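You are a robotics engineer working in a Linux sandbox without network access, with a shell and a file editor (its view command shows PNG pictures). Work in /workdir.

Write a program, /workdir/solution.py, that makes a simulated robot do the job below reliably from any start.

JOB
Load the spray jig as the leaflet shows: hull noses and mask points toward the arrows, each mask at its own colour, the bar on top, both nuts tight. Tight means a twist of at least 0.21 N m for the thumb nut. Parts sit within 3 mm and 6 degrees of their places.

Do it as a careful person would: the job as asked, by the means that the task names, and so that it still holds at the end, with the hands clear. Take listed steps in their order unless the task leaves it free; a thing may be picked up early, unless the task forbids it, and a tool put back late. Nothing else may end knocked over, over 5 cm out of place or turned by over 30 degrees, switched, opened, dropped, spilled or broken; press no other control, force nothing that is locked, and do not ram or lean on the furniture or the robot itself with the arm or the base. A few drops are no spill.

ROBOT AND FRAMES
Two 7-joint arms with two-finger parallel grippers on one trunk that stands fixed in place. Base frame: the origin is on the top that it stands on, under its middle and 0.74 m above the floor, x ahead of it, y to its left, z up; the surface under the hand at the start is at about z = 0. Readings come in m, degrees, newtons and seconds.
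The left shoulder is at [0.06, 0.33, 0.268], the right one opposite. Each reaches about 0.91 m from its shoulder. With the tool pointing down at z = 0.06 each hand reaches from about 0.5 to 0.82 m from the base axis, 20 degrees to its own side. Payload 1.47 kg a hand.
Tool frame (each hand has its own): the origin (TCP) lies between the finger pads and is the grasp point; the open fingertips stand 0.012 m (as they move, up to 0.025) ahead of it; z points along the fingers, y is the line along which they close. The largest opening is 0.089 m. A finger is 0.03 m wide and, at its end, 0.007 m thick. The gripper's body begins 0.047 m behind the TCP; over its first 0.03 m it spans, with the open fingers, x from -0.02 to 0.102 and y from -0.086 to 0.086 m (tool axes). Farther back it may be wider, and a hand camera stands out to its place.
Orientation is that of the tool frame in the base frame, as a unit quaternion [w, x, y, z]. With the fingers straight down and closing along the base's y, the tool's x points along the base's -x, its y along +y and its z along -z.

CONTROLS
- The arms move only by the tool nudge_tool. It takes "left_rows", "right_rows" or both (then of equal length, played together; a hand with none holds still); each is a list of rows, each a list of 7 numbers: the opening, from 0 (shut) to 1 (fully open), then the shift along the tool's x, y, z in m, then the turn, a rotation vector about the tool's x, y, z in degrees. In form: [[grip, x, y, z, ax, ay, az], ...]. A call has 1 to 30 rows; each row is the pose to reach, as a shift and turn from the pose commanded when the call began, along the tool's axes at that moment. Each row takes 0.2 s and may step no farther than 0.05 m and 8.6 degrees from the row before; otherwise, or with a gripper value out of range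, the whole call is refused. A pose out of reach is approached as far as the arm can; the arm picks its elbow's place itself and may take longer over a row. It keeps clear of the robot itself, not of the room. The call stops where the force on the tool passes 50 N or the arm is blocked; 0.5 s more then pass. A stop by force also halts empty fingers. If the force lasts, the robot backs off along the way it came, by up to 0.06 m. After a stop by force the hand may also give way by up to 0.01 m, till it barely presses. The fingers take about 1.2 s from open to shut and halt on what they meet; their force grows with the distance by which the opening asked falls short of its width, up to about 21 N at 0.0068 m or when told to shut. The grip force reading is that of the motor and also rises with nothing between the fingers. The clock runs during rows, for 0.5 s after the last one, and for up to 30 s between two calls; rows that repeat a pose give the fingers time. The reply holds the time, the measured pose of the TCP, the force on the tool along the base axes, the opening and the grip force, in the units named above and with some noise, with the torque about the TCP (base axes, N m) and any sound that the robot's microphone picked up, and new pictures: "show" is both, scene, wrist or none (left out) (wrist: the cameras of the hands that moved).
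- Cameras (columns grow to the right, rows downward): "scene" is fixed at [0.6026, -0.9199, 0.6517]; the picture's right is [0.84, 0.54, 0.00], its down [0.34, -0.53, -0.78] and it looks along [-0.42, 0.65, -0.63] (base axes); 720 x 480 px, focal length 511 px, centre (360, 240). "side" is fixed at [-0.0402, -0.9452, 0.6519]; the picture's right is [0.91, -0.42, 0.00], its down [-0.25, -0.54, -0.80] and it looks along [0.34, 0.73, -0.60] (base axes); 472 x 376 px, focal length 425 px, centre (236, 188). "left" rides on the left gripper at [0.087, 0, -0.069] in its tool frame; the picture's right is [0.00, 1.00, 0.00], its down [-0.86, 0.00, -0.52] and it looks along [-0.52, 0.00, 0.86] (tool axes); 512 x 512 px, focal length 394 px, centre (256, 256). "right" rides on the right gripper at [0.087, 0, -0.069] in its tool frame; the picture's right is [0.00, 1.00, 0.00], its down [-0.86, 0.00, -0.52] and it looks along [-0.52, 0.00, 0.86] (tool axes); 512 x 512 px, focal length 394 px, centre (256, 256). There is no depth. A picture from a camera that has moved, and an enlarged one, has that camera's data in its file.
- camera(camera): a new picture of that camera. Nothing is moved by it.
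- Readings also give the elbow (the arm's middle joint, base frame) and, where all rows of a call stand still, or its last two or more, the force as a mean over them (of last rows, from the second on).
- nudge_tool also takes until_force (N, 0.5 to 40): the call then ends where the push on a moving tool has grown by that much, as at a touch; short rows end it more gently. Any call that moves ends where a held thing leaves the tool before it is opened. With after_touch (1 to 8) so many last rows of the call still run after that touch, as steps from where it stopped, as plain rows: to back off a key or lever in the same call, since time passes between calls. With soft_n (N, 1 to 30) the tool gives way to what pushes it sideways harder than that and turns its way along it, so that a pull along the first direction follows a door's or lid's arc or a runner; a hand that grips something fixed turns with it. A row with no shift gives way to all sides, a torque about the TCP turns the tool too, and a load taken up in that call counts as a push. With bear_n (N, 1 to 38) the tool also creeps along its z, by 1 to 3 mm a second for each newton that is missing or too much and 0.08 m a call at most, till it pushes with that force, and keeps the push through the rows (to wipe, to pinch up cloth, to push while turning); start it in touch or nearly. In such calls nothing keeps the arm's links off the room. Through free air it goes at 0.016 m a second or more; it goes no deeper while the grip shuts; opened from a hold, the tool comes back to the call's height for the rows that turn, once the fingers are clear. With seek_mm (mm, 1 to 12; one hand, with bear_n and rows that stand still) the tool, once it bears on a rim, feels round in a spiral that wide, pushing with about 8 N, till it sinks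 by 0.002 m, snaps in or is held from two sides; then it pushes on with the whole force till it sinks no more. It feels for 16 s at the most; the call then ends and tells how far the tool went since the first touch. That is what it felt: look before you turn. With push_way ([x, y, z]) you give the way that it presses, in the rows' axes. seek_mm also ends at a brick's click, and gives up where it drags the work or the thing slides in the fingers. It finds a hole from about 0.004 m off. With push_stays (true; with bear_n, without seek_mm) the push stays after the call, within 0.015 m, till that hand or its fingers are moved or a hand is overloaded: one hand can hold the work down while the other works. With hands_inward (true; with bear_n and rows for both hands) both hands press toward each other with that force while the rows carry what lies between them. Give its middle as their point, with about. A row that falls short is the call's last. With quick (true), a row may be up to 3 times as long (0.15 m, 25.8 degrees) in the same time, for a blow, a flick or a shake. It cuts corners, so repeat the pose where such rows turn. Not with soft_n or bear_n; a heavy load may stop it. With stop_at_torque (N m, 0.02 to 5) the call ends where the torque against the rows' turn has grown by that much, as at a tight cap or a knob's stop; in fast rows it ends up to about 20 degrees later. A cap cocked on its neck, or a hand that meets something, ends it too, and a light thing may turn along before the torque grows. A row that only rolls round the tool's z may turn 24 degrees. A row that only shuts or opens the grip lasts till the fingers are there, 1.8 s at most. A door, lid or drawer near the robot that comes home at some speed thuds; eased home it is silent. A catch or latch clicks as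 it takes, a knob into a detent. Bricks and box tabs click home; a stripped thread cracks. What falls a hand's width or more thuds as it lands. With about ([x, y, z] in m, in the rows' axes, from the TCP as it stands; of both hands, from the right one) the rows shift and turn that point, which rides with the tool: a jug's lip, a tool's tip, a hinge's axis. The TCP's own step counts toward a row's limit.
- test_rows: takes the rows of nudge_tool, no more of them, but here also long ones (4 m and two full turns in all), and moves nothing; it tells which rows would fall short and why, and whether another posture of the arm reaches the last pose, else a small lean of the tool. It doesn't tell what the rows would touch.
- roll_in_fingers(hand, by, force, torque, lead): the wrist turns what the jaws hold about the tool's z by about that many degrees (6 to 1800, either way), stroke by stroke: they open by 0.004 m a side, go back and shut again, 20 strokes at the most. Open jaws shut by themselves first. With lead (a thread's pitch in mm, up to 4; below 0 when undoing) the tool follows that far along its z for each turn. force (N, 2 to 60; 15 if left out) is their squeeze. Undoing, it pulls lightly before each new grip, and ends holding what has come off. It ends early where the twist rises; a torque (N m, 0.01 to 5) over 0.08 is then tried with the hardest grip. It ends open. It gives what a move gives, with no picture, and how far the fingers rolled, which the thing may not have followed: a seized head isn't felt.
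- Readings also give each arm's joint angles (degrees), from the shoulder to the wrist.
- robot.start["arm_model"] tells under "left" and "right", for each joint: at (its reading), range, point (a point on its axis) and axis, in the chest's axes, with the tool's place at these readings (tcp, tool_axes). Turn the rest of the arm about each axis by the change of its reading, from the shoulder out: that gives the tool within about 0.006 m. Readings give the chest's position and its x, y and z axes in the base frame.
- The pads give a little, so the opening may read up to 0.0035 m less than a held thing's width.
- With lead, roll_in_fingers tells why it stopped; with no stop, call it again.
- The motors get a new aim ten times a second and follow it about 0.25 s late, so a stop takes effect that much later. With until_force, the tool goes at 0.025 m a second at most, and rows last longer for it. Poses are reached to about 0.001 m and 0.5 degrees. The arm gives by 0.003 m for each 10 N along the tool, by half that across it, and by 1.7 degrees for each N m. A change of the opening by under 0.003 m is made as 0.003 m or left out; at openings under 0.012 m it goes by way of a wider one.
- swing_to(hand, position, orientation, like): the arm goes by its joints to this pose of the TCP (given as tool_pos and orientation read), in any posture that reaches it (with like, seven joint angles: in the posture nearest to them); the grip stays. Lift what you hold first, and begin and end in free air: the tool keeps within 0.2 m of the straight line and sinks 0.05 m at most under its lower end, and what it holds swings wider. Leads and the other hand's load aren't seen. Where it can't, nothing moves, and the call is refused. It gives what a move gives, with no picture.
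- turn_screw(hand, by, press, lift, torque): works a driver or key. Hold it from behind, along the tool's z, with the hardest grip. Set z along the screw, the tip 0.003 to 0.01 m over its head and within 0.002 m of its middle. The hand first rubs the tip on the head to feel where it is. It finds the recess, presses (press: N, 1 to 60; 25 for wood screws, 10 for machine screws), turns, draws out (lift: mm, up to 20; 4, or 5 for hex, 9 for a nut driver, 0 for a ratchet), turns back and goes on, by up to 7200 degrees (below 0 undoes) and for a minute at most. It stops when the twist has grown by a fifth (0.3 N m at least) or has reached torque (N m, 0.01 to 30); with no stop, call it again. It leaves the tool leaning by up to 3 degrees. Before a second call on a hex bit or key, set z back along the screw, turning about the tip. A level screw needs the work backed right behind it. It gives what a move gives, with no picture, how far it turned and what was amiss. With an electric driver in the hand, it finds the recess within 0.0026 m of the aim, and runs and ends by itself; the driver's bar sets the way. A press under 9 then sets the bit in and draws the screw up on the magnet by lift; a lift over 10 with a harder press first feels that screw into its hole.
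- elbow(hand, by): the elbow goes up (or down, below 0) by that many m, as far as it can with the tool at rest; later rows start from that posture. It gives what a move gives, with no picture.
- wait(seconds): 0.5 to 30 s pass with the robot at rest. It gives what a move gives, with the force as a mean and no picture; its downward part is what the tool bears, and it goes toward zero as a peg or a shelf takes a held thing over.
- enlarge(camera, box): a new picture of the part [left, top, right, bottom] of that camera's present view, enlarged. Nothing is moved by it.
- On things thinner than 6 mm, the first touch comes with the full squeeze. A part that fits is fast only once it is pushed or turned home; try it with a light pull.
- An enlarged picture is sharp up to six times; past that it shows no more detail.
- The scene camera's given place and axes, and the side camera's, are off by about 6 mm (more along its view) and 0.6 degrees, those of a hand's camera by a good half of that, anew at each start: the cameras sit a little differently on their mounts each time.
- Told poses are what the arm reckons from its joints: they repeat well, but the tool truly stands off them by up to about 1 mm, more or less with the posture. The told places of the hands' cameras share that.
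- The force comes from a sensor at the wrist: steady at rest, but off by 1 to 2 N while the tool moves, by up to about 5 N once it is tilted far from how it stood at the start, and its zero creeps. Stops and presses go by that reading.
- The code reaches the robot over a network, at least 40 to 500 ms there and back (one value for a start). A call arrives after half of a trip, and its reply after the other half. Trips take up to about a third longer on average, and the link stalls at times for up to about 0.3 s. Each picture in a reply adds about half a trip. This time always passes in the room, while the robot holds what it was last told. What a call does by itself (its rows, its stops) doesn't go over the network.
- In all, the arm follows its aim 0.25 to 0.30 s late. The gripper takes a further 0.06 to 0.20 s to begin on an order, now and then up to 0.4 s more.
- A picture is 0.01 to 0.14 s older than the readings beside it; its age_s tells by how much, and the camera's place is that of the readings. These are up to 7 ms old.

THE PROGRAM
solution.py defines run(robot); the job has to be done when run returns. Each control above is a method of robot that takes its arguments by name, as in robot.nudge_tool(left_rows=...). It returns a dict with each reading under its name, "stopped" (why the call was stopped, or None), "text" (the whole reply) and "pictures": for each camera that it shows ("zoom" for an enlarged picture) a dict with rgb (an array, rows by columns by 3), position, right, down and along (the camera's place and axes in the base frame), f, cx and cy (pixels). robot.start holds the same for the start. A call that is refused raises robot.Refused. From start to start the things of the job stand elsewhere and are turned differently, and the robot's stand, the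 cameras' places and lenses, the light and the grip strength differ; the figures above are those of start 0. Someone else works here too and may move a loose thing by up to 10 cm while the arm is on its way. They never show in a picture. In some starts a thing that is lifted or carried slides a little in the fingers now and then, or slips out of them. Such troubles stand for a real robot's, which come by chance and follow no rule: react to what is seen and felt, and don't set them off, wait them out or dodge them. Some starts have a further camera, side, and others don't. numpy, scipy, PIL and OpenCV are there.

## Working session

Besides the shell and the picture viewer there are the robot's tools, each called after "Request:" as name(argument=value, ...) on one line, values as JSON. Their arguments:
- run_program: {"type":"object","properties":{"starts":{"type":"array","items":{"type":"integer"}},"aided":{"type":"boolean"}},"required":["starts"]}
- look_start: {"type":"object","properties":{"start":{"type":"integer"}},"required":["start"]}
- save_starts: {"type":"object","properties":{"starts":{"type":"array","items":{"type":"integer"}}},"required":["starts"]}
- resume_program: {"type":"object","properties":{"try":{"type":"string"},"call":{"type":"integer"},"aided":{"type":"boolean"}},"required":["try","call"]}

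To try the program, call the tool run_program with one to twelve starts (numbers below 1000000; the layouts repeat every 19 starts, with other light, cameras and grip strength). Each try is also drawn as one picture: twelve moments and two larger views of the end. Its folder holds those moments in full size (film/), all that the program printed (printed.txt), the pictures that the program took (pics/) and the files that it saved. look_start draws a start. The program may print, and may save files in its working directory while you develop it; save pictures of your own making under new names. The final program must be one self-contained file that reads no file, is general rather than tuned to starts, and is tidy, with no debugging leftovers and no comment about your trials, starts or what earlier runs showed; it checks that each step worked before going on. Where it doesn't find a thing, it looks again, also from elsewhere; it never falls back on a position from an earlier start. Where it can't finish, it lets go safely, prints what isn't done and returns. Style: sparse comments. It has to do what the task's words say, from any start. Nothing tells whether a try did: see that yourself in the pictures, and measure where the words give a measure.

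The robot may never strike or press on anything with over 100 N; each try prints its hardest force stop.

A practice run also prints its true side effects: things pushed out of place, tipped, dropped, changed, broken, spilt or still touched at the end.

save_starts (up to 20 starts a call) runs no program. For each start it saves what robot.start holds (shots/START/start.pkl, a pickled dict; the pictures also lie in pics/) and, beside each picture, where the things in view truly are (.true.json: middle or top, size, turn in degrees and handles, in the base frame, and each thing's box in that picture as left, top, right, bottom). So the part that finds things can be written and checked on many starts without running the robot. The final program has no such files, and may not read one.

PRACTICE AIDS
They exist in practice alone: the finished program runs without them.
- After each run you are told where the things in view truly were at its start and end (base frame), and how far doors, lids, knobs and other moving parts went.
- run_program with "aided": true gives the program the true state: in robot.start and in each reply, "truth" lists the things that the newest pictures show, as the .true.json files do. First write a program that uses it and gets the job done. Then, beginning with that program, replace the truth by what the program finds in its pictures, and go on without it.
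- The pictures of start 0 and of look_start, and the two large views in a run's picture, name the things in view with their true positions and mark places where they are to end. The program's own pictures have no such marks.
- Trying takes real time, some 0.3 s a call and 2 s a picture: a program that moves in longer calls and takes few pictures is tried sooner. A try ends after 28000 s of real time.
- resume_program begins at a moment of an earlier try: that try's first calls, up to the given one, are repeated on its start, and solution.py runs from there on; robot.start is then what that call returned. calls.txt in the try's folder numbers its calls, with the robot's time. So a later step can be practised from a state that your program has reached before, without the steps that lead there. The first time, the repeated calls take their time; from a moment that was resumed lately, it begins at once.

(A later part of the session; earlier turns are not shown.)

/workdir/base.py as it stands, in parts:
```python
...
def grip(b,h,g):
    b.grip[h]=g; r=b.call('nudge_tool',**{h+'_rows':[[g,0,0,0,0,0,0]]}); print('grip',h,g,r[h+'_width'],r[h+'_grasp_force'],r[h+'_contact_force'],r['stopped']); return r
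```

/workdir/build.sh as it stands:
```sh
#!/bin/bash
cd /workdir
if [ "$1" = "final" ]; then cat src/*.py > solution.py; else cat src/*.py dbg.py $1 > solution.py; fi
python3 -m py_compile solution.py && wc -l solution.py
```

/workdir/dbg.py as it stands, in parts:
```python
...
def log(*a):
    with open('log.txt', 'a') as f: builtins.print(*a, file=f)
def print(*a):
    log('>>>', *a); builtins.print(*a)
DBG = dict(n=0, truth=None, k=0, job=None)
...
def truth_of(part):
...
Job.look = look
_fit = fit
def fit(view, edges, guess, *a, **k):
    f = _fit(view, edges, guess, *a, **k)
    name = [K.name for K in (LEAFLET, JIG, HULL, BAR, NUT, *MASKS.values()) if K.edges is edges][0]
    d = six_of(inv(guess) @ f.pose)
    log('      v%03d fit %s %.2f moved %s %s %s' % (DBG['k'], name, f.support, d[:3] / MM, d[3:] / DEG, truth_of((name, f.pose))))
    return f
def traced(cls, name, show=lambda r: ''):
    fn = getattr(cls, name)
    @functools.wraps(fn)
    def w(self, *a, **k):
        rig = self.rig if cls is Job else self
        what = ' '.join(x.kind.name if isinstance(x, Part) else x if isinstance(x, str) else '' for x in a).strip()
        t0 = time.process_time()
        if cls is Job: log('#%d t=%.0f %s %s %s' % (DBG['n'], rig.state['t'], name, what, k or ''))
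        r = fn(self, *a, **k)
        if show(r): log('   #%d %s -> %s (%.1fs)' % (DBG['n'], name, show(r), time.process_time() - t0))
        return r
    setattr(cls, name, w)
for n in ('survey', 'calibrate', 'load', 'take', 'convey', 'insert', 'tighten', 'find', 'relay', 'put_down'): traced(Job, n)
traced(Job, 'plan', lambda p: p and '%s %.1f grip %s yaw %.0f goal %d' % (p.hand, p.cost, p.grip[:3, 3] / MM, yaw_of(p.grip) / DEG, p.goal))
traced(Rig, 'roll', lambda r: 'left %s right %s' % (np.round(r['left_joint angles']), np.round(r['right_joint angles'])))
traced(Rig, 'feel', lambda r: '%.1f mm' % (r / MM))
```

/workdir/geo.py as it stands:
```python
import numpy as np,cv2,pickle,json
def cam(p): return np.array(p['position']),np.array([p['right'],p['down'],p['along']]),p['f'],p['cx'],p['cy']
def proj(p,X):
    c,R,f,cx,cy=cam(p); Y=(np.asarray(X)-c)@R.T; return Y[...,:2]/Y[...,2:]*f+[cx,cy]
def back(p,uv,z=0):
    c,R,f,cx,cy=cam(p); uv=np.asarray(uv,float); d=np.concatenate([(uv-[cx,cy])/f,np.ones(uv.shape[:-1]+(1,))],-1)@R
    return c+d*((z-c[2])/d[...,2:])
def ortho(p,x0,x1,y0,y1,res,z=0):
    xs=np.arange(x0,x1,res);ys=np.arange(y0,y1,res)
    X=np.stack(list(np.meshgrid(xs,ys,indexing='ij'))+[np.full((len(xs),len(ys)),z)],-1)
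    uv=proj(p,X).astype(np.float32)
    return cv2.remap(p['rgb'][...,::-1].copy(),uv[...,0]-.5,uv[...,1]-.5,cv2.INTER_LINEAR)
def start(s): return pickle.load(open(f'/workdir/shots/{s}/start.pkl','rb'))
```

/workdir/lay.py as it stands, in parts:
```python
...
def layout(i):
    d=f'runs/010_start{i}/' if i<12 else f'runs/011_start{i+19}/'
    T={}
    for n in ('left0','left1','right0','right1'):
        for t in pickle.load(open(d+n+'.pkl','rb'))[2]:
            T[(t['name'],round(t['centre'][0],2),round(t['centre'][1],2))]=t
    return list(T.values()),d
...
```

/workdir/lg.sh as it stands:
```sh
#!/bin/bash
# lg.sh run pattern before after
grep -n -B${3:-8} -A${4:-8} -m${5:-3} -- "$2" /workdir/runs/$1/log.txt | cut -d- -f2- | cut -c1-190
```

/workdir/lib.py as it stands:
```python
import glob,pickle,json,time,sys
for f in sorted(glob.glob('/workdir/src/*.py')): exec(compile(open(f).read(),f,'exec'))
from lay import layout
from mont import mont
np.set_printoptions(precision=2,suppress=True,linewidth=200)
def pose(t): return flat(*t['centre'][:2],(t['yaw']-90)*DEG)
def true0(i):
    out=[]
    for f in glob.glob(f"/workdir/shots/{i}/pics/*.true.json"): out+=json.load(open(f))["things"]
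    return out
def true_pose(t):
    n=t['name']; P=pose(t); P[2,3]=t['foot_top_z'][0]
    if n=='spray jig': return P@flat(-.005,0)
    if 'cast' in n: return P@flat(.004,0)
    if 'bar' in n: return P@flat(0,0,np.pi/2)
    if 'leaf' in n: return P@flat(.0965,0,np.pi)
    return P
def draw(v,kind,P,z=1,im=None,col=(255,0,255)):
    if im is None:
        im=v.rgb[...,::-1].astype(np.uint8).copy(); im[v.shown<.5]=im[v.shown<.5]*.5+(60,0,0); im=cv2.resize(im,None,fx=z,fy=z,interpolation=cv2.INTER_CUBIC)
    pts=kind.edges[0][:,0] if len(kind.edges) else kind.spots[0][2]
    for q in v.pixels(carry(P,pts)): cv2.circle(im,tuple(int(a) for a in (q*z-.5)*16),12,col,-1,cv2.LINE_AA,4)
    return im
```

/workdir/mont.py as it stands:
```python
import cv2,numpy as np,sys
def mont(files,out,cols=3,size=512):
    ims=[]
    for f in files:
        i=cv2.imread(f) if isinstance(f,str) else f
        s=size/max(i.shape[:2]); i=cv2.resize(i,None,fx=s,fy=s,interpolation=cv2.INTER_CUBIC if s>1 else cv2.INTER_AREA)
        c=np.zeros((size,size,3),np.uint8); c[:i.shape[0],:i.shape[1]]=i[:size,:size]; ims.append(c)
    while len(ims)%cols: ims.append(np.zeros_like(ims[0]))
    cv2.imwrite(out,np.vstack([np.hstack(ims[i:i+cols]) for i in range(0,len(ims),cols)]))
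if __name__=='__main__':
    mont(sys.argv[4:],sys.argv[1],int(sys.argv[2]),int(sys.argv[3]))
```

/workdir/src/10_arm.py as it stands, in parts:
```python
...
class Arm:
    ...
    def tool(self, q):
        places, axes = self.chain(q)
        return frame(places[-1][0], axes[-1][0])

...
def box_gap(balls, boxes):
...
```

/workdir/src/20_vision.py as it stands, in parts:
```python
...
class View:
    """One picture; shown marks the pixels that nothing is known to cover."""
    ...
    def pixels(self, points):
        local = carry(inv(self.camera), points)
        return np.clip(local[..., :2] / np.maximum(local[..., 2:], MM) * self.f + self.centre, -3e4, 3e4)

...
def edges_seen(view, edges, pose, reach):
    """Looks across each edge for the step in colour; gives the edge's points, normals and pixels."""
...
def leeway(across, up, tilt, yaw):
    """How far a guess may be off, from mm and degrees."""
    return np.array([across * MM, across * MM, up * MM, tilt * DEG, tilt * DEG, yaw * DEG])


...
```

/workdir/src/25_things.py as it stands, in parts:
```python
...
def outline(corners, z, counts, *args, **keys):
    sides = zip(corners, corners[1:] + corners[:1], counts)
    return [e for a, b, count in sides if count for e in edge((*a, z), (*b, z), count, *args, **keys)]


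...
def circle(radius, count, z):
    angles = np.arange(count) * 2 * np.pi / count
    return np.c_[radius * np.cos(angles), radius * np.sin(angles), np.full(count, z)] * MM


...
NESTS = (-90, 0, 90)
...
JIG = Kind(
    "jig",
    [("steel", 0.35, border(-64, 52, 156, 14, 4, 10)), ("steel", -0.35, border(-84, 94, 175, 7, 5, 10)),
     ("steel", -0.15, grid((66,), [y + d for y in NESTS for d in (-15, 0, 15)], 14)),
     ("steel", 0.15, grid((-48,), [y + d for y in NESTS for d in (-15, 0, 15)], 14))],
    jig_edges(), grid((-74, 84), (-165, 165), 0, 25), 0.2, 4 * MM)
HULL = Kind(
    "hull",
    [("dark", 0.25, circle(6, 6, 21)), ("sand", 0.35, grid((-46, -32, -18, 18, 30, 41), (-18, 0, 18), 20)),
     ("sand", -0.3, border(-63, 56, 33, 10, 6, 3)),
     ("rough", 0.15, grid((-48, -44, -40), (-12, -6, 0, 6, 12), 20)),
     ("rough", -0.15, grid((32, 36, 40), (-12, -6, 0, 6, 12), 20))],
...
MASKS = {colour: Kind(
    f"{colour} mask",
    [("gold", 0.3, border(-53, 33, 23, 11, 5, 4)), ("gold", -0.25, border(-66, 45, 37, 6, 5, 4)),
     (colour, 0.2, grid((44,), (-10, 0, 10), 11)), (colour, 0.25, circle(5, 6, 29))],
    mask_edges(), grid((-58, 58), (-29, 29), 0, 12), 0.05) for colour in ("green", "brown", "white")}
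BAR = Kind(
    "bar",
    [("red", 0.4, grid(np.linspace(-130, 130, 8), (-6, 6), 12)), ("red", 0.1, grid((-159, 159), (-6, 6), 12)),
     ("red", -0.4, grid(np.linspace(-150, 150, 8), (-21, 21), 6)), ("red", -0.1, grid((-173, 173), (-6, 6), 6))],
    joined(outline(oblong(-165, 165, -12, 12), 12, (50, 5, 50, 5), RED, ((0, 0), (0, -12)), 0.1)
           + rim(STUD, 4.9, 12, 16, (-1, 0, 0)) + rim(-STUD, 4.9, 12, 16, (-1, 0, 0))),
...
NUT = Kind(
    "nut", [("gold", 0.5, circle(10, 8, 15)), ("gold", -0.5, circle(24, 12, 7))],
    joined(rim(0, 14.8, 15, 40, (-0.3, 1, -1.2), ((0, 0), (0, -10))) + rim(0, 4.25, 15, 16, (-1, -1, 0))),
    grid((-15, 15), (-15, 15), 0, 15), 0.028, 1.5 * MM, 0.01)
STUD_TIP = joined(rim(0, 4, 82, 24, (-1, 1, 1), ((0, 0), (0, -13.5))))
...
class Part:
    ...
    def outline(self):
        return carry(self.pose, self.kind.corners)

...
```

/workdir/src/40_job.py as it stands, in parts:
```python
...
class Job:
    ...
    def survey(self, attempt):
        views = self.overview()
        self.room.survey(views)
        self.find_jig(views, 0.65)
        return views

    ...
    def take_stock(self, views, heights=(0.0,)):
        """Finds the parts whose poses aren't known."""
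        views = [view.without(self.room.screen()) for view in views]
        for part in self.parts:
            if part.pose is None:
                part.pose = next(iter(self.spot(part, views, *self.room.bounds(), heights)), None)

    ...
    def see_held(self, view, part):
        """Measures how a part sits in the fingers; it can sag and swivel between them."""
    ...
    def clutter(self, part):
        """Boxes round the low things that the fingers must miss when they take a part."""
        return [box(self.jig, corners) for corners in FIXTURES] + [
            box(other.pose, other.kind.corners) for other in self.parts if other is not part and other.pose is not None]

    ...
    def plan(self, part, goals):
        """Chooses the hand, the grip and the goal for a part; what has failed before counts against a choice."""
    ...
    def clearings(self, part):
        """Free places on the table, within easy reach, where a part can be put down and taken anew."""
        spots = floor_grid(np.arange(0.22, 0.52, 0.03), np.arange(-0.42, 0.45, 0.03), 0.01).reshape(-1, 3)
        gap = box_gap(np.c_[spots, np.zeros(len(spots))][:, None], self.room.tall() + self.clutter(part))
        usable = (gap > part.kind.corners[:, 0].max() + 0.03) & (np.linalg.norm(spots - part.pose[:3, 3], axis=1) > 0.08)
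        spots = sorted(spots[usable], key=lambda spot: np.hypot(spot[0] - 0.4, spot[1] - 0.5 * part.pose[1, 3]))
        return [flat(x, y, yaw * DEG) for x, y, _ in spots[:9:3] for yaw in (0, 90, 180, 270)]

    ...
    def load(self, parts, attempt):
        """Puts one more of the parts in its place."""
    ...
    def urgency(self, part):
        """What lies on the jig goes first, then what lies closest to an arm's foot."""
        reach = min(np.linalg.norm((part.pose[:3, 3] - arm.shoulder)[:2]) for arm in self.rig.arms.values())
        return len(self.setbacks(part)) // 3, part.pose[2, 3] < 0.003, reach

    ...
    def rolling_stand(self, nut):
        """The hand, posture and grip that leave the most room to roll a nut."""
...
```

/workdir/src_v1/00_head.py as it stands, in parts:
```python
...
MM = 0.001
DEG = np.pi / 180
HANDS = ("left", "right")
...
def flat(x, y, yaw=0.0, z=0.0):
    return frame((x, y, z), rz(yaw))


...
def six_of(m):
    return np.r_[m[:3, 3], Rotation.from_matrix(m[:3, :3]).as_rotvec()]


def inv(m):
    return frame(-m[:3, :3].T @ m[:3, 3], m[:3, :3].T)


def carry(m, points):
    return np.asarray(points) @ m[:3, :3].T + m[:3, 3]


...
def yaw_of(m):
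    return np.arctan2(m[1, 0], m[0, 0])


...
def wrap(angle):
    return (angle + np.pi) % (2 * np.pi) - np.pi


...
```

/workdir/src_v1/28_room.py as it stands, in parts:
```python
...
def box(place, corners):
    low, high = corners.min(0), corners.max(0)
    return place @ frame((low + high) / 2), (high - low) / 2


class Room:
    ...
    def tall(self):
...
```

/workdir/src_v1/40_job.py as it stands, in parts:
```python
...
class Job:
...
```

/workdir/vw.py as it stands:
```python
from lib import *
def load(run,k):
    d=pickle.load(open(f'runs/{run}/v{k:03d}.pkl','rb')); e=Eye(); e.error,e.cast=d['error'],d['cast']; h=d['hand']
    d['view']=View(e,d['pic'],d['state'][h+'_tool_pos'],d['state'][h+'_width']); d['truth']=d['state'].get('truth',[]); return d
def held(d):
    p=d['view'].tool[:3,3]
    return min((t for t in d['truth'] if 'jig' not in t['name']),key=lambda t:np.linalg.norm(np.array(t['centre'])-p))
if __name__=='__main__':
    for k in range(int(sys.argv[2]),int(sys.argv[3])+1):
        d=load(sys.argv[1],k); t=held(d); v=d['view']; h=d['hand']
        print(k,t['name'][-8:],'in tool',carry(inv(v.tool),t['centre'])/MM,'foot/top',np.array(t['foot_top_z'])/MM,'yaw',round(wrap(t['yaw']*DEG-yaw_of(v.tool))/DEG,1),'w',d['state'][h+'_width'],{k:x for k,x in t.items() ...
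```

```bash
cd /workdir && python3 - <<'EOF'
s=open('dbg.py').read()
a=s.index('_fit = fit'); b=s.index('def traced')
new='''_fit = fit
def fit(view, edges, guess, *a, **k):
    f = _fit(view, edges, guess, *a, **k)
    DBG.setdefault('sup', []).append(f.support)
    return f
def watched(name, what):
    fn = getattr(Job, name)
    @functools.wraps(fn)
    def w(self, *a, **k):
        DBG['sup'] = []; nm, before = what(self, *a)
        try:
            return fn(self, *a, **k)
        finally:
            nm, after = what(self, *a)
            mv = '' if before is None or after is None else 'moved %s %s' % (six_of(inv(before) @ after)[:3] / MM, six_of(inv(before) @ after)[3:] / DEG)
            log('      v%03d %s %s %.2f/%d %s %s' % (DBG['k'], name, nm, max(DBG['sup'] or [0]), len(DBG['sup']), mv, '' if after is None else truth_of((nm, after))))
    setattr(Job, name, w)
watched('see_jig', lambda s, v: ('jig', s.jig))
watched('see_stud', lambda s, v, x: ('jig', s.jig))
watched('see_loose', lambda s, v, p: (p.kind.name, p.pose))
watched('see_held', lambda s, v, p: (p.kind.name, v.tool @ inv(p.grip)))
watched('check_seat', lambda s, h, p, x: (p.kind.name, p.pose))
watched('see_nut', lambda s, h, p: (p.kind.name, p.pose))
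'''
open('dbg.py','w').write(s[:a]+new+s[b:])
EOF
cat > t16.py <<'EOF'
from lib import *
import geo
class R: pass
def overview(i,job):
    L,d=layout(i); V=[]
    for h in HANDS:
        for k in '01':
            raw,st,_=pickle.load(open(d+h+k+'.pkl','rb')); V.append(View(job.eyes[h],raw,st[h+'_tool_pos'],st[h+'_width']))
    return L,V,st
def setup(i):
    r=R(); r.start=geo.start(i); job=Job(r); L,V,st=overview(i,job); job.rig.state=st
    job.overview=lambda:V; job.take_stock(job.survey(0)); return job,L
if __name__=='__main__':
  jit=float(sys.argv[2]); rng=np.random.default_rng(int(sys.argv[3]) if len(sys.argv)>3 else 5)
  for i in range(int(sys.argv[1]),19,2):
    job,L=setup(i); s=f'{i} '; t0=time.time()
    job.nest_of={m.name:y for m,y in zip(MASKS.values(),NESTS)}
    if any(p.pose is None for p in job.parts): print(i,'MISSING',[p.kind.name for p in job.parts if p.pose is None]); continue
    for p in sorted(job.hulls,key=job.urgency)+list(job.masks.values())+[job.bar]+job.nuts:
        seats=job.seats(p)
        if jit and p is not job.bar:
            P0=p.pose
            for _ in range(50):
                p.pose=P0@flat(0,0,an:=rng.uniform(0,7))@flat(jit,0,-an+rng.uniform(-.5,.5)*(p.kind is not NUT))
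                pts=np.c_[p.outline(),np.zeros(8)][None]; 
                if box_gap(pts,job.room.tall()+job.clutter(p)+[box(job.jig,JIG.corners)])[0]>.02 and job.urgency(p)[2]>.13 and p.pose[0,3]>.04 and p.pose[1,3]>job.room.right+.06: break
            else: p.pose=P0
        t1=time.time()
        pl=job.plan(p,[job.jig@x for x in seats])
        if pl is None:
            pl=job.plan(p,job.clearings(p)); s+=f'{p.kind.name[0]}:'+('RELAY ' if pl else f'FAIL{p.pose[:2,3]} '); p.seat=seats[0]; p.pose=job.jig@p.seat; continue
        s+=f'{p.kind.name[0]}:{pl.hand[0]}{pl.cost:.0f}'+('p' if abs(pl.grip[2,0])>.1 else '')+(f'x{pl.grip[0,3]/MM:.0f}' if p.kind is HULL else '')+' '
        p.seat=seats[pl.goal]; p.pose=job.jig@p.seat
        if p.kind is NUT: pl=job.rolling_stand(p); s+=f'R{pl.hand[0]}{pl.cost:.0f} '
    print(s,f'{time.time()-t0:.0f}s',flush=True)
EOF
./build.sh && export OMP_NUM_THREADS=1 OPENBLAS_NUM_THREADS=1 && (timeout 550 python3 t16.py 0 0 > o0.txt 2>&1 & timeout 550 python3 t16.py 1 0 > o1.txt 2>&1; wait; cat o0.txt o1.txt)
```

```text
1732 solution.py
0 h:r6x-14 h:r7x-14 h:r7x-14 g:r5 b:r8 w:r4 b:l2 n:r4 Rr1 n:l4 Rl1  12s
2 h:l6x-14 h:r6x-14 h:l6x-14 g:RELAY b:r3 w:l4 b:r4 n:l4 Rr1 n:r5 Rr4  18s
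4 h:l4x-14 h:l6x-14 h:l6x-14 g:l6 b:l3 w:l4 b:r3 n:l4 Rl1 n:l5 Rl1  7s
6 h:l10x-14 h:l5x-14 h:l8x-14 g:r5 b:l3 w:l3 b:l3 n:l4 Rl1 n:l5 Rl1  14s
8 h:l5x-14 h:l7x-14 h:l7x-14 g:r8 b:l3 w:l6 b:l4 n:l3 Rr1 n:l4 Rr1  14s
10 h:l5x-14 h:l8x-14 h:l5x-14 g:r3 b:l3 w:r5 b:l4 n:r4 Rr1 n:r3 Rr1  13s
12 h:l8px-14 h:l3x-14 h:l5x-14 g:r5 b:r4 w:r3 b:l3 n:l4 Rl1 n:r5 Rl1  10s
14 h:l12x-14 h:l7x-14 h:l8x-30 g:r5 b:r4 w:r3 b:r4 n:l3 Rl1 n:r7 Rr3  17s
16 h:l8px-14 h:l3x-14 h:l6x-14 g:r5 b:l4 w:l3 b:l3 n:l4 Rl1 n:l6 Rl1  12s
18 h:l12px-14 h:l3x-14 h:l5x-14 g:r6 b:r3 w:r4 b:r2 n:l4 Rl1 n:r4 Rr1  11s
1 h:l7px-14 h:l6x-14 h:l8x14 g:l7 b:l3 w:r4 b:r3 n:l4 Rr1 n:r3 Rr1  12s
3 h:l10px-14 h:l7x-14 h:l5x-14 g:r5 b:l4 w:l4 b:r5 n:l4 Rr1 n:r6 Rr1  13s
5 h:r4x-14 h:r5x-14 h:l9x-14 g:r7 b:r4 w:r3 b:r3 n:r4 Rr1 n:l3 Rl1  8s
7 h:l4x-14 h:l7x-14 h:l5x-14 g:l5 b:r2 w:l3 b:l4 n:l3 Rl1 n:l5 Rl1  9s
9 h:r8x14 h:l15x-14 h:l11x-30 g:r11 b:l3 w:r11 b:r3 n:l4 Rl1 n:l5 Rr1  16s
11 h:l8px-14 h:l4x-14 h:l6x-14 g:r5 b:l3 w:r3 b:l5 n:l3 Rl1 n:l6 Rl2  9s
13 h:l4x-14 h:l7x-14 h:l5x-14 g:r7 b:l3 w:l4 b:l3 n:l4 Rr1 n:r4 Rr1  12s
15 h:r7x-14 h:l6x-14 h:l7x-14 g:l9 b:r3 w:r15 b:r3 n:l4 Rr1 n:r5 Rr1  12s
17 h:l7x-14 h:l7x-14 h:l10x-30 g:l8 b:r3 w:l3 b:r4 n:l7 Rl2 n:l4 Rl1  16s
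```

```bash
cd /workdir && cat t20.py; cat > t23.py <<'EOF'
from vw import *
class R: pass
import geo
r=R(); r.start=geo.start(0); job=Job(r)
for run,ks in (('018_start45',(18,19,20,40,41,42)),('018_start41',(47,48,49)),('018_start38',(42,43,44)),('018_start40',(50,51,52,62,63))):
  for k in ks:
    d=load(run,k); v=d['view']; t=held(d); T=true_pose(t)
    c=[(np.linalg.norm((v.tool@inv(g)-T)[:3,3]),i) for i,(n,P,g,s) in enumerate(d['parts']) if g is not None and s is None]
    if not c or min(c)[0]>.02: print(run,k,'not held'); continue
    i=min(c)[1]; p=job.parts[i]; p.grip=d['parts'][i][2]; g0=v.tool@inv(p.grip); t0=time.time()
    try: job.see_held(v,p)
    except Trouble as e: print(e)
    e=six_of(inv(g0)@p.pose); c=carry(p.pose,{'hull':(-.004,0,.0107)}.get(p.kind.name,(0,0,(p.kind.corners[:,2].max()/2 if p.kind in(BAR,NUT) else .0145))))
    print(run,k,p.kind.name,'moved',e[:3]/MM,e[3:]/DEG,'centre err',(c-t['centre'])/MM,'yaw err %.1f'%(wrap(yaw_of(p.pose)-yaw_of(T))/DEG),'%.2fs'%(time.time()-t0))
EOF
export OMP_NUM_THREADS=1 OPENBLAS_NUM_THREADS=1; python3 t23.py
```

```text
from lib import *
import os
for run in sorted(glob.glob('runs/01[78]_*')):
    prev=None; last={}
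    for f in sorted(glob.glob(run+'/v*.pkl')):
        d=pickle.load(open(f,'rb')); st=d['state']; h=d['hand']; w,x,y,z=st[h+'_orientation']; T=frame(st[h+'_tool_pos'],Rotation.from_quat([x,y,z,w]).as_matrix())
        tr=[t for t in st.get('truth',[]) if 'jig' not in t['name'] and 'jar' not in t['name']]
        if not tr: continue
        t=min(tr,key=lambda t:np.linalg.norm(np.array(t['centre'])-T[:3,3])); c=carry(inv(T),t['centre'])/MM
        if np.linalg.norm(c)<45 and st[h+'_grasp_force']>10:
            cur=(t['name'],c,wrap(t['yaw']*DEG-yaw_of(T))/DEG,t['tilt'])
            if prev and (np.linalg.norm(c-prev[1])>1.6 or abs(cur[2]-prev[2])>1.6): print(run[5:],f[-7:-4],t['name'][-8:],'slid',c-prev[1],'yaw',round(cur[2]-prev[2],1),'tilt',prev[3],cur[3],'now',c)
            prev=cur
        else: prev=None
018_start45 18 hull moved [ 0.11 -0.02 -0.09] [-0.04 -0.11 -0.  ] centre err [-0.06 -0.18 -0.2 ] yaw err 0.0 0.02s
018_start45 19 hull moved [ 0.14  0.02 -3.  ] [-0.02  0.17  0.08] centre err [ 0.07  0.   -1.18] yaw err 0.1 0.13s
018_start45 20 hull moved [-0.08  0.06  0.43] [ 0.04 -0.76  0.06] centre err [2.49 0.39 1.51] yaw err 1.5 0.15s
018_start45 40 hull moved [ 0.11  0.11 -0.68] [ 0.   -0.37 -0.08] centre err [ 0.05  0.18 -0.37] yaw err -0.2 0.01s
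018_start45 41 hull moved [-0.8  -0.04 -3.93] [ 0.09  3.14 -0.17] centre err [-0.28 -0.3  -0.45] yaw err -0.0 0.01s
018_start45 42 hull moved [ 0.12 -0.   -0.09] [-0.02 -0.05 -0.11] centre err [-0.09  0.25 -0.41] yaw err -0.3 0.01s
018_start41 47 brown mask moved [-0.13 -0.06 -0.49] [ 0.01 -0.5  -0.29] centre err [ 0.44  0.44 -0.29] yaw err 0.1 0.14s
018_start41 48 brown mask moved [ 0.72 -0.04 -2.12] [ 0.02 -2.77  2.31] centre err [-0.1   0.14 -0.65] yaw err 0.1 0.16s
018_start41 49 brown mask moved [-0.04  0.01  0.09] [-0.01  0.06  0.05] centre err [ 0.2  -0.18  0.16] yaw err -0.3 0.12s
018_start38 42 green mask moved [-0.55  0.15 -1.22] [ 0.04 -0.6   0.07] centre err [-0.27  0.04 -0.92] yaw err -0.2 0.14s
018_start38 43 green mask moved [ 0.22 -0.02 -1.16] [-0.01 -1.49  3.71] centre err [-0.17 -0.48 -0.34] yaw err -0.8 0.16s
018_start38 44 green mask moved [-0.04  0.01  0.17] [0.05 0.13 0.03] centre err [-0.03 -0.3  -0.98] yaw err -0.3 0.15s
018_start40 50 brown mask moved [ 0.07  0.14 -0.15] [-0.45  0.17 -0.06] centre err [ 0.1  -0.36  0.35] yaw err -0.3 0.17s
018_start40 51 brown mask moved [ 0.03 -0.7  -2.3 ] [-1.12 -0.04  2.25] centre err [ 0.66 -0.19 -0.49] yaw err -0.5 0.17s
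018_start40 52 brown mask moved [-0.02 -0.06  0.02] [ 0.01 -0.06  0.05] centre err [ 0.87 -1.07 -0.75] yaw err 0.1 0.17s
018_start40 62 bar moved [-0.02 -0.03 -1.64] [ 0.    0.16 -0.03] centre err [ 1.24 -1.15 -1.04] yaw err 179.7 0.21s
018_start40 63 bar moved [-0.05 -0.01 -3.01] [ 0.    0.31 -0.03] centre err [ 1.41 -0.47 -1.41] yaw err -179.8 0.02s
```

```bash
cd /workdir && export OMP_NUM_THREADS=1 OPENBLAS_NUM_THREADS=1 && (timeout 570 python3 t16.py 0 0.1 > o0.txt 2>&1 & timeout 570 python3 t16.py 1 0.1 > o1.txt 2>&1; wait; cat o0.txt o1.txt)
```

```text
0 h:r5x-14 h:r6x-14 h:r8x-14 g:r4 b:r14 w:r3 b:l2 n:r4 Rr1 n:l7 Rl1  12s
2 h:l7x-14 h:l7x-30 h:l12x-14 g:RELAY b:r4 w:r5 b:r4 n:l4 Rr1 n:r6 Rr4  25s
4 h:l8px-14 h:l6x-14 h:l6x-14 g:l11 b:l9 w:l5 b:r3 n:l4 Rl1 n:l3 Rl1  11s
6 h:l8x-14 h:l7x-14 h:FAIL[0.65 0.36] g:r4 b:l3 w:l3 b:l3 n:l3 Rl1 n:l5 Rl1  12s
8 h:l4x-14 h:l13px14 h:l6x-14 g:r4 b:l3 w:r7 b:l4 n:r3 Rr1 n:l4 Rr1  12s
10 h:r9px-14 h:l5x-14 h:l5x-14 g:r2 b:l3 w:r4 b:l4 n:r3 Rr1 n:l3 Rr1  8s
12 h:l4x-14 h:l6x-14 h:l6x-14 g:r5 b:l4 w:l3 b:l3 n:l3 Rl1 n:FAIL[0.57 0.05]  11s
14 h:l15x-30 h:l11x-14 h:l7x-14 g:r6 b:l6 w:r4 b:r4 n:l5 Rl1 n:r10 Rr3  15s
16 h:l9px-14 h:l3x-14 h:l7x-14 g:r5 b:r4 w:l3 b:l3 n:l4 Rl1 n:l6 Rl1  13s
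18 h:l19px14 h:l4x-14 h:l6x-14 g:r5 b:r3 w:r2 b:r2 n:l4 Rl1 n:FAIL[ 0.6 -0.1]  9s
1 h:l4x-14 h:l6x-14 h:l8x-14 g:RELAY b:l4 w:r4 b:r3 n:l5 Rr1 n:r3 Rr1  27s
3 h:l6x-14 h:l10x-14 h:l6x-14 g:r5 b:l10 w:l4 b:r5 n:l4 Rr1 n:r5 Rr1  14s
5 h:r3x-14 h:FAIL[ 0.05 -0.03] h:r7x-14 g:r12 b:l7 w:r3 b:r3 n:FAIL[ 0.55 -0.38] n:l5 Rr1  8s
7 h:l4x0 h:l8x-14 h:l7x-14 g:l5 b:r3 w:l3 b:l4 n:l4 Rl1 n:l5 Rl1  13s
9 h:r8x-14 h:r12px-30 h:r13x14 g:r5 b:l7 w:r8 b:r3 n:r10 Rl1 n:l8 Rr1  14s
11 h:l6x-14 h:l8px-14 h:l6x-14 g:r4 b:r4 w:r3 b:l5 n:l4 Rl1 n:l6 Rl2  11s
13 h:r4x-14 h:l11x-14 h:l8x-14 g:r5 b:l4 w:l6 b:l3 n:l5 Rr1 n:r5 Rr1  16s
15 h:r7x-14 h:l8px-14 h:l7x-14 g:r4 b:r4 w:l6 b:r3 n:l4 Rr1 n:r5 Rr1  17s
17 h:l9px-14 h:l7x-14 h:l6x-14 g:r6 b:r3 w:l6 b:r4 n:l4 Rl1 n:r7 Rl2  11s
```

Request:
run_program(starts=[66,65,59], aided=true)

```text
start 66: the program ran to its end; ended at 977 s after 395 calls; force stops 0; side effects: none; picture: runs/022_start66/film.png
truly, at the start (base frame, m): spray jig middle [0.212, -0.02, 0.041], turned -90.0 degrees; plain sand casting middle [0.06, 0.168, 0.011], turned -71.0 degrees; green spray mask middle [0.151, -0.488, 0.015], turned -169.0 degrees; plain sand casting middle [0.188, 0.277, 0.011], turned -11.0 degrees; brown spray mask middle [0.18, -0.237, 0.015], turned -87.0 degrees; plain sand casting middle [0.215, 0.472, 0.011], turned -18.0 degrees; white spray mask middle [0.22, -0.375, 0.015], turned -89.0 degrees; clamp bar middle [0.333, -0.037, 0.006], turned -92.0 degrees; thumb nut middle [0.406, 0.294, 0.008], turned 173.0 degrees; thumb nut middle [0.278, -0.306, 0.008], turned -120.0 degrees; spray jig leaflet middle [0.478, 0.02, 0.133], turned -89.0 degrees; white paint jar middle [0.556, -0.49, 0.036], turned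 -74.0 degrees; brown paint jar middle [0.568, -0.415, 0.036], turned -88.0 degrees; green paint jar middle [0.556, -0.34, 0.036], turned -102.0 degrees
truly, at the end (base frame, m): spray jig middle [0.212, -0.02, 0.041], turned -90.0 degrees; plain sand casting middle [0.221, -0.02, 0.025], turned -90.0 degrees; green spray mask middle [0.217, 0.07, 0.042], turned -90.0 degrees; plain sand casting middle [0.22, 0.071, 0.025], turned -90.0 degrees; brown spray mask middle [0.217, -0.021, 0.042], turned -90.0 degrees; plain sand casting middle [0.221, -0.11, 0.025], turned -90.0 degrees; white spray mask middle [0.217, -0.11, 0.042], turned -90.0 degrees; clamp bar middle [0.217, -0.021, 0.063], turned -90.0 degrees; thumb nut middle [0.217, 0.128, 0.076], turned 159.0 degrees; thumb nut middle [0.217, -0.168, 0.076], turned -132.0 degrees
The jig is loaded and both nuts are tight.

start 65: the program ran to its end; ended at 1024 s after 421 calls; force stops 0; side effects: none; picture: runs/022_start65/film.png
truly, at the start (base frame, m): spray jig middle [0.262, 0.03, 0.041], turned -90.0 degrees; plain sand casting middle [0.427, 0.451, 0.011], turned 103.0 degrees; green spray mask middle [0.275, -0.38, 0.015], turned -82.0 degrees; plain sand casting middle [0.281, 0.28, 0.011], turned -92.0 degrees; brown spray mask middle [0.281, -0.192, 0.015], turned -78.0 degrees; plain sand casting middle [0.22, 0.528, 0.011], turned 114.0 degrees; white spray mask middle [0.266, -0.288, 0.015], turned 89.0 degrees; clamp bar middle [0.378, 0.06, 0.006], turned -88.0 degrees; thumb nut middle [0.383, 0.261, 0.008], turned -106.0 degrees; thumb nut middle [0.398, -0.161, 0.008], turned 12.0 degrees; spray jig leaflet middle [0.565, 0.03, 0.133], turned -90.0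 degrees; white paint jar middle [0.606, -0.44, 0.036], turned -74.0 degrees; brown paint jar middle [0.618, -0.365, 0.036], turned -88.0 degrees; green paint jar middle [0.606, -0.29, 0.036], turned -102.0 degrees
truly, at the end (base frame, m): spray jig middle [0.262, 0.03, 0.041], turned -90.0 degrees; plain sand casting middle [0.271, -0.06, 0.025], turned -90.0 degrees; green spray mask middle [0.267, 0.121, 0.042], turned -90.0 degrees; plain sand casting middle [0.271, 0.03, 0.025], turned -90.0 degrees; brown spray mask middle [0.267, 0.03, 0.042], turned -90.0 degrees; plain sand casting middle [0.272, 0.121, 0.025], turned -90.0 degrees; white spray mask middle [0.267, -0.06, 0.042], turned -90.0 degrees; clamp bar middle [0.267, 0.031, 0.063], turned -90.0 degrees; thumb nut middle [0.267, 0.178, 0.076], turned -115.0 degrees; thumb nut middle [0.267, -0.118, 0.076], turned 1.0 degrees
load: the hull isn't where it was
tighten: the nut isn't seen on its stud
load: the fingers didn't get down to the nut
The jig is loaded and both nuts are tight.

start 59: the program ran to its end; ended at 1150 s after 441 calls; force stops 0; side effects: none; picture: runs/022_start59/film.png
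truly, at the start (base frame, m): spray jig middle [0.215, 0.16, 0.041], turned -86.0 degrees; plain sand casting middle [0.38, 0.245, 0.011], turned -175.0 degrees; green spray mask middle [0.204, -0.342, 0.015], turned 115.0 degrees; plain sand casting middle [0.377, 0.547, 0.011], turned 98.0 degrees; brown spray mask middle [0.289, -0.081, 0.015], turned -90.0 degrees; plain sand casting middle [0.249, 0.577, 0.011], turned -123.0 degrees; white spray mask middle [0.338, -0.202, 0.015], turned 86.0 degrees; clamp bar middle [0.441, 0.18, 0.006], turned -90.0 degrees; thumb nut middle [0.436, 0.392, 0.008], turned -85.0 degrees; thumb nut middle [0.504, -0.125, 0.008], turned 126.0 degrees; spray jig leaflet middle [0.588, 0.191, 0.133], turned -93.0 degrees; green paint jar middle [0.656, -0.14, 0.036], turned -102.0 degrees; brown paint jar middle [0.668, -0.215, 0.036], turned -88.0 degrees; white paint jar middle [0.656, -0.29, 0.036], turned -74.0 degrees
truly, at the end (base frame, m): spray jig middle [0.215, 0.16, 0.041], turned -86.0 degrees; plain sand casting middle [0.218, 0.251, 0.025], turned -86.0 degrees; green spray mask middle [0.213, 0.252, 0.042], turned -86.0 degrees; plain sand casting middle [0.231, 0.071, 0.025], turned -86.0 degrees; brown spray mask middle [0.219, 0.162, 0.042], turned -86.0 degrees; plain sand casting middle [0.224, 0.161, 0.025], turned -86.0 degrees; white spray mask middle [0.227, 0.07, 0.042], turned -86.0 degrees; clamp bar middle [0.22, 0.16, 0.063], turned -86.0 degrees; thumb nut middle [0.231, 0.013, 0.076], turned 177.0 degrees; thumb nut middle [0.209, 0.308, 0.076], turned 164.0 degrees
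load: the green mask had to be put down on the way
load: stopped (right hand): the held thing left the tool; the commanded pose is now the measured one
the nut stopped 4 mm above its place
the nut stopped 5 mm above its place
the nut stopped 5 mm above its place
The jig is loaded and both nuts are tight.
```

```bash
cd /workdir; ./lg.sh 022_start65 ">>>" 10 10 5
```

```text
#0 t=0 survey  {'attempt': 0}
#10 t=20 calibrate left {'attempt': 0}
#24 t=47 calibrate right {'attempt': 0}
#39 t=78 load  {'attempt': 0}
#39 t=78 plan hull 
   #39 plan -> left 5.0 grip [-14.    0.   31.8] yaw 180 goal 1 (1.0s)
#39 t=78 take hull 
      v015 see_loose hull 0.89/1 moved [ 0.5 -2.2  0.2] [ 0.  -0.   1.1] err [-0.7 -0.1  0.2] [ 0.  -0.  -0.1]
      v016 see_loose hull 0.00/1  
10:>>> load: the hull isn't where it was
#47 t=104 load  {'attempt': 1}
#47 t=104 find  
#55 t=118 plan hull 
   #55 plan -> left 4.2 grip [-14.    0.   31.8] yaw 180 goal 1 (0.6s)
#55 t=118 take hull 
      v021 see_loose hull 0.80/3 moved [ 0.7 -0.8  0. ] [-0.  -0.   4.8] err [-0.3  0.   0. ] [-0.  -0.   1.2]
   #66 feel -> 0.2 mm (0.0s)
      v023 see_held hull 0.90/10 moved [-0.   0.2  0. ] [-0.1 -0.   0.3] err [-0.6 -0.5  0.2] [-0.1 -0.1 -0.3]
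#74 t=156 convey left hull 
#75 t=159 insert left hull 
-
      v066 see_jig jig 0.87/1 moved [-0.8 -0.6 -0. ] [0.  0.  0.3] err [-1.3 -1.3 -0. ] [0.  0.  0.7]
      v066 see_stud jig 1.00/1 moved [-0.3 -0.   0. ] [0. 0. 0.] err [-1.6 -1.3 -0. ] [0.  0.  0.7]
      v067 see_held nut 0.88/5 moved [ 0.3 -0.5 -0.3] [-1.8 -1.  -0. ] err [-0.9  0.5 -0. ] [  -1.9    1.8 -164.8]
   #295 t=523 nudge_tool: stopped in row 9 (left hand): touch
   #295 feel -> 3.4 mm (0.0s)
      v068 see_jig jig 1.00/1 moved [ 0.5 -0.2 -0.1] [0.  0.  0.1] err [-1.  -1.5 -0.1] [0.  0.  0.7]
      v068 check_seat nut 1.00/2 moved [-0.  -0.2 -0. ] [0.1 0.1 0.1] err [ 0.5 -0.9 -0.1] [   0.2   -0.2 -164.3]
#298 t=527 tighten nut {'attempt': 0}
      v069 see_jig jig 0.99/1 moved [ 0.6  0.6 -0.1] [ 0.   0.  -0.2] err [-0.4 -0.9 -0.3] [0.  0.  0.5]
      v069 see_nut nut 0.99/4 moved [-0.7 -0.1 -0.2] [-0.1 -0.1 -0.2] err [ 1.1 -0.7 -0.3] [  -0.    -0.  -164.5]
144:>>> tighten: the nut isn't seen on its stud
#304 t=540 tighten nut {'attempt': 1}
      v070 see_jig jig 1.00/1 moved [-0.2 -0.  -0.2] [0.  0.  0.2] err [-0.6 -1.  -0.5] [0.  0.  0.7]
      v070 see_nut nut 1.00/4 moved [-0.1  0.4 -1.5] [0.  0.  0.2] err [ 1.3 -1.  -1.7] [  -0.    -0.  -164.3]
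   #310 feel -> -0.5 mm (0.0s)
   #316 t=591 roll_in_fingers: fingers rolled: 540.0 | strokes: 4
   #316 roll -> left [  64.  -35.  -32.  168.  -26.   47. -170.] right [  0. -25.  -0.  75.  -0. 100.  -0.] (0.0s)
   #321 t=632 roll_in_fingers: fingers rolled: 540.0 | strokes: 4
   #321 roll -> left [  65.  -35.  -33.  168.  -26.   47. -170.] right [  0. -25.  -0.  75.  -0. 100.  -0.] (0.0s)
   #329 t=677 roll_in_fingers: fingers rolled: 540.0 | strokes: 4
   #329 roll -> left [  64.  -35.  -32.  168.  -26.   46. -170.] right [  0. -25.  -0.  75.  -0. 100.  -0.] (0.0s)
-
   #344 roll -> left [ 36. -31.   0. 169.   0.  42. -33.] right [  0. -25.  -0.  75.  -0. 100.  -0.] (0.0s)
      v071 see_jig jig 1.00/1 moved [-0.1 -0.1 -0.2] [ 0.  0. -0.] err [-0.9 -1.3 -0.7] [0.  0.  0.7]
      v071 see_nut nut 1.00/4 moved [-0.  -0.  -6.4] [ 0.  0. -0.] err [ 1.5 -0.7 -1.2] [  -0.    -0.  -154.3]
#347 t=752 load  {'attempt': 0}
#347 t=752 plan nut 
   #347 plan -> right 3.1 grip [ 0.   0.  27.1] yaw 0 goal 2 (2.0s)
#347 t=752 take nut 
      v072 see_loose nut 0.86/19 moved [-2.7  0.4 -4.5] [-0.6 -3.6  0. ] err [-0.2 -1.2 -4.5] [ 1.9 -3.4 78. ]
   #358 t=774 nudge_tool: stopped in row 8 (right hand): touch
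   #358 feel -> 2.3 mm (0.0s)
168:>>> load: the fingers didn't get down to the nut
#359 t=776 load  {'attempt': 1}
#359 t=776 plan nut 
   #359 plan -> left 3.7 grip [ 0.   0.  27.1] yaw -60 goal 2 (2.2s)
#359 t=776 take nut 
      v074 see_loose nut 0.88/3 moved [2.3 0.5 4.3] [0.6 3.6 0. ] err [-0.3  0.9 -0.2] [-0. -0. 78.]
   #369 feel -> -0.1 mm (0.0s)
      v076 see_held nut 0.92/1 moved [-0.  -0.  -0.8] [-0.4 -0.2  0. ] err [-1.1  0.  -0.5] [ 0.  -0.4 77.9]
#373 t=801 convey left nut 
#374 t=803 insert left nut 
      v077 see_held nut 1.00/1 moved [-0.   0.1 -0.1] [-0.1 -0.1 -0. ] err [-0.4  0.6 -0.8] [-0.1 -0.  78. ]
-
   #400 t=906 roll_in_fingers: fingers rolled: 540.0 | strokes: 4
   #400 roll -> left [  11.   26.   57.  120.  -30.   49. -139.] right [ -0. -25.   0.  75.  -0. 100.   0.] (0.0s)
   #404 t=946 roll_in_fingers: fingers rolled: 540.0 | strokes: 4
   #404 roll -> left [  12.   26.   56.  120.  -29.   49. -139.] right [ -0. -25.   0.  75.  -0. 100.   0.] (0.0s)
   #408 t=986 roll_in_fingers: fingers rolled: 540.0 | strokes: 4
   #408 roll -> left [  13.   26.   56.  120.  -29.   49. -140.] right [ -0. -25.   0.  75.  -0. 100.   0.] (0.0s)
   #416 t=1014 roll_in_fingers: fingers rolled: 27.0 | strokes: 2 | stopped: the twist at the wrist rose to the torque asked for
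   #416 roll -> left [ 35.  17.  31. 122. -12.  44.  -4.] right [ -0. -25.   0.  75.  -0. 100.   0.] (0.0s)
      v081 see_jig jig 0.86/1 moved [-1.1 -0.8 -0.1] [ 0.  0. -0.] err [ 0.4 -2.1 -0.9] [0.  0.  0.7]
      v081 see_nut nut 0.86/4 moved [ 0.2 -0.1 -7.2] [ 0.  0. -0.] err [-1.2  0.5 -1.4] [ 0.   0.  89.7]
202:>>> The jig is loaded and both nuts are tight.
```

```bash
cd /workdir && ./lg.sh 022_start59 "nut stopped" 10 6 5
```

```text
   #287 feel -> -0.4 mm (0.0s)
      v069 see_held nut 1.00/1 moved [-0.1 -0.1  0.2] [ 0.  -0.7  0. ] err [-0.2 -0.3 -0.4] [  1.    0.  174.9]
#291 t=561 convey left nut 
#292 t=563 insert left nut 
      v070 see_held nut 0.98/1 moved [-0.1 -0.  -0. ] [-0.   0.1  0. ] err [ 0.9  0.1 -0.5] [ -0.2  -0.1 175. ]
      v070 see_jig jig 0.85/1 moved [ 0.5 -0.2 -0.1] [0.  0.  0.3] err [ 0.4 -0.4 -0.1] [0.  0.  0.4]
      v070 see_stud jig 1.00/1 moved [ 0.5  0.5 -0. ] [0. 0. 0.] err [ 0.9  0.1 -0.1] [0.  0.  0.4]
      v071 see_held nut 0.84/12 moved [-0.1  0.  -0.1] [-0.   0.1  0. ] err [ 0.3 -0.2 -0.4] [ -0.3   0.7 175.5]
   #302 t=577 nudge_tool: stopped in row 8 (left hand): touch
   #302 feel -> 8.2 mm (0.0s)
157:>>> the nut stopped 4 mm above its place
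      v072 see_held nut 0.95/1 moved [-0.2  0.   0.1] [-0.   0.9  0. ] err [ 1.   0.5 -0.6] [ -1.2  -0.1 175.5]
      v072 see_jig jig 0.86/1 moved [-0.7 -0.6 -0.1] [0. 0. 0.] err [ 0.2 -0.6 -0.2] [0.  0.  0.4]
      v072 see_stud jig 1.00/1 moved [ 0.6  0.5 -0. ] [0. 0. 0.] err [ 0.8 -0.  -0.2] [0.  0.  0.4]
      v073 see_held nut 0.81/12 moved [-0.1 -0.  -0.1] [-0.   0.1  0. ] err [ 1.2  0.1 -0.9] [ -0.3  -0.  175.5]
   #313 t=593 nudge_tool: stopped in row 7 (left hand): touch
   #313 feel -> 9.2 mm (0.0s)
164:>>> the nut stopped 5 mm above its place
      v074 see_held nut 0.87/12 moved [-0.4  0.  -0.1] [-0.  1.  0.] err [ 1.2  0.2 -0.4] [ -1.7   0.1 174.5]
      v074 see_jig jig 0.88/1 moved [-0.8 -0.7 -0. ] [0. 0. 0.] err [ 0.  -0.8 -0.2] [0.  0.  0.4]
      v074 see_stud jig 1.00/1 moved [ 0.5  0.4 -0. ] [0. 0. 0.] err [ 0.6 -0.4 -0.2] [0.  0.  0.4]
      v075 see_held nut 0.90/4 moved [-0.3 -0.  -0.2] [0.  0.6 0. ] err [ 0.8 -0.3 -0.9] [ -1.    0.3 175. ]
   #324 t=609 nudge_tool: stopped in row 8 (left hand): touch
   #324 feel -> 8.7 mm (0.0s)
171:>>> the nut stopped 5 mm above its place
      v076 see_held nut 0.73/12 moved [-0.2  0.   0.3] [0.  1.2 0. ] err [ 1.6  0.1 -0.6] [ -2.3  -0.2 173.5]
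      v076 see_jig jig 0.87/1 moved [-0.4 -0.4 -0.1] [ 0.  0. -0.] err [ 0.2 -0.8 -0.3] [0.  0.  0.4]
      v076 see_stud jig 1.00/1 moved [ 0.6  0.5 -0. ] [0. 0. 0.] err [ 0.7 -0.3 -0.3] [0.  0.  0.4]
      v077 see_held nut 0.88/12 moved [-0.1  0.  -0. ] [-0.   0.8 -0. ] err [0.9 0.3 0.1] [ -1.6   0.  173.5]
   #335 t=625 nudge_tool: stopped in row 9 (left hand): touch
   #335 feel -> 3.4 mm (0.0s)
```

```bash
cd /workdir && cat t21.py mont.py; cat > t24.py <<'EOF'
from vw import *
# t24.py out run:k:what ...
def show(v,edges,P,half=70,z=4):
    c=v.pixels(carry(P,edges[0][:,0].mean(0))); 
    im=v.rgb[...,::-1].astype(np.uint8).copy(); im[v.shown<.5]=im[v.shown<.5]*.6+(50,0,0)
    M=np.array([[z,0,half*z-(c[0]-.5)*z-.5],[0,z,half*z-(c[1]-.5)*z-.5]]); im=cv2.warpAffine(im,M,(2*half*z,2*half*z),flags=cv2.INTER_CUBIC)
    pts,n,found,sh=edges_seen(v,edges,P,3.0)
    f=lambda q:tuple(int(a) for a in ((q-c+half)*z-.5)*16)
    for q in v.pixels(carry(P,pts)): cv2.circle(im,f(q),20,(255,0,255),-1,cv2.LINE_AA,4)
    for q in found: cv2.circle(im,f(q),20,(0,255,0),-1,cv2.LINE_AA,4)
    return im
if __name__=='__main__':
  ims=[]
  for a in sys.argv[2:]:
    run,k,what=a.split(':'); d=load(run,int(k)); v=d['view']
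    if what=='stud':
        J=true_pose([t for t in d['truth'] if 'jig' in t['name'] and 'leaf' not in t['name']][0]); P=min((J@flat(0,y*MM) for y in(-148,148)),key=lambda P:np.linalg.norm((P-v.tool)[:2,3])); e=STUD_TIP; half=45
    else:
        t=min((t for t in d['truth'] if what in t['name']),key=lambda t:np.linalg.norm(np.array(t['centre'])-v.tool[:3,3])); P=true_pose(t); e={'nut':NUT,'cast':HULL,'mask':MASKS['green'],'bar':BAR}[what].edges; half=60 if what=='nut' else 150
    f=fit(v,e,P,leeway(2,.5,.3,.01 if what in('nut','stud') else 2),.003); print(a,f.support,(f.pose-P)[:3,3]/MM)
    im=show(v,e,f.pose,half,round(250/half)); ims.append(cv2.resize(im,(500,500)))
  while len(ims)%3: ims.append(ims[0]*0)
  cv2.imwrite(sys.argv[1],np.vstack([np.hstack(ims[i:i+3]) for i in range(0,len(ims),3)]))
EOF
python3 t24.py v/a.png 022_start65:69:nut 022_start65:72:nut 022_start65:70:nut 022_start59:70:stud 022_start59:70:nut 022_start59:71:nut
```

```text
from vw import *
def show(v,edges,P,R=90,z=3):
    im=v.rgb[...,::-1].copy(); im[v.shown<.5]=im[v.shown<.5]*.7+(40,0,0); c=v.pixels(carry(P,(0,0,.01))).astype(int)
    im=cv2.resize(np.clip(im*1.3,0,255).astype(np.uint8),None,fx=z,fy=z,interpolation=cv2.INTER_CUBIC)
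    pts,n,found,shown=edges_seen(v,edges,P,2.0)
    for a,b in zip(v.pixels(carry(P,pts)),found):
        ok=np.linalg.norm(a-b)<1.1
        cv2.circle(im,tuple(int(x) for x in (b*z-.5)*16),20,(0,255,0) if ok else (0,0,255),-1,cv2.LINE_AA,4)
    x,y=np.clip(c-R,0,512-2*R)*z
    return im[y:y+2*R*z,x:x+2*R*z]
if __name__=='__main__':
  n=0
  for run,k in (('018_start40',68),('018_start40',69),('018_start41',74),('018_start41',75),('018_start43',68),('017_start12',57),('017_start12',69),('017_start12',70)):
    d=load(run,k); v=d['view']; t=min((t for t in d['truth'] if 'nut' in t['name']),key=lambda t:np.linalg.norm(np.array(t['centre'])-v.tool[:3,3])); P=flat(*t['centre'][:2],0,t['centre'][2]-.0075)
    f=fit(v,NUT.edges,P,leeway(1.5,.5,.3,.01),.003); print(f.support,six_of(inv(P)@f.pose)[:3]/MM)
    cv2.imwrite(f'/tmp/n{n}.png',show(v,NUT.edges,f.pose,64)); n+=1
import cv2,numpy as np,sys
def mont(files,out,cols=3,size=512):
    ims=[]
    for f in files:
        i=cv2.imread(f) if isinstance(f,str) else f
        s=size/max(i.shape[:2]); i=cv2.resize(i,None,fx=s,fy=s,interpolation=cv2.INTER_CUBIC if s>1 else cv2.INTER_AREA)
        c=np.zeros((size,size,3),np.uint8); c[:i.shape[0],:i.shape[1]]=i[:size,:size]; ims.append(c)
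    while len(ims)%cols: ims.append(np.zeros_like(ims[0]))
    cv2.imwrite(out,np.vstack([np.hstack(ims[i:i+cols]) for i in range(0,len(ims),cols)]))
if __name__=='__main__':
    mont(sys.argv[4:],sys.argv[1],int(sys.argv[2]),int(sys.argv[3]))
022_start65:69:nut 0.5535714285714286 [0.08 0.67 0.  ]
022_start65:72:nut 0.5892857142857143 [ 0.71  0.18 -0.08]
022_start65:70:nut 0.9107142857142857 [-0.12  0.55 -0.05]
022_start59:70:stud 1.0 [ 0.04 -0.09 -0.05]
022_start59:70:nut 0.926829268292683 [-0.09  0.29 -0.04]
022_start59:71:nut 0.8571428571428571 [ 0.05 -0.08 -0.06]
```

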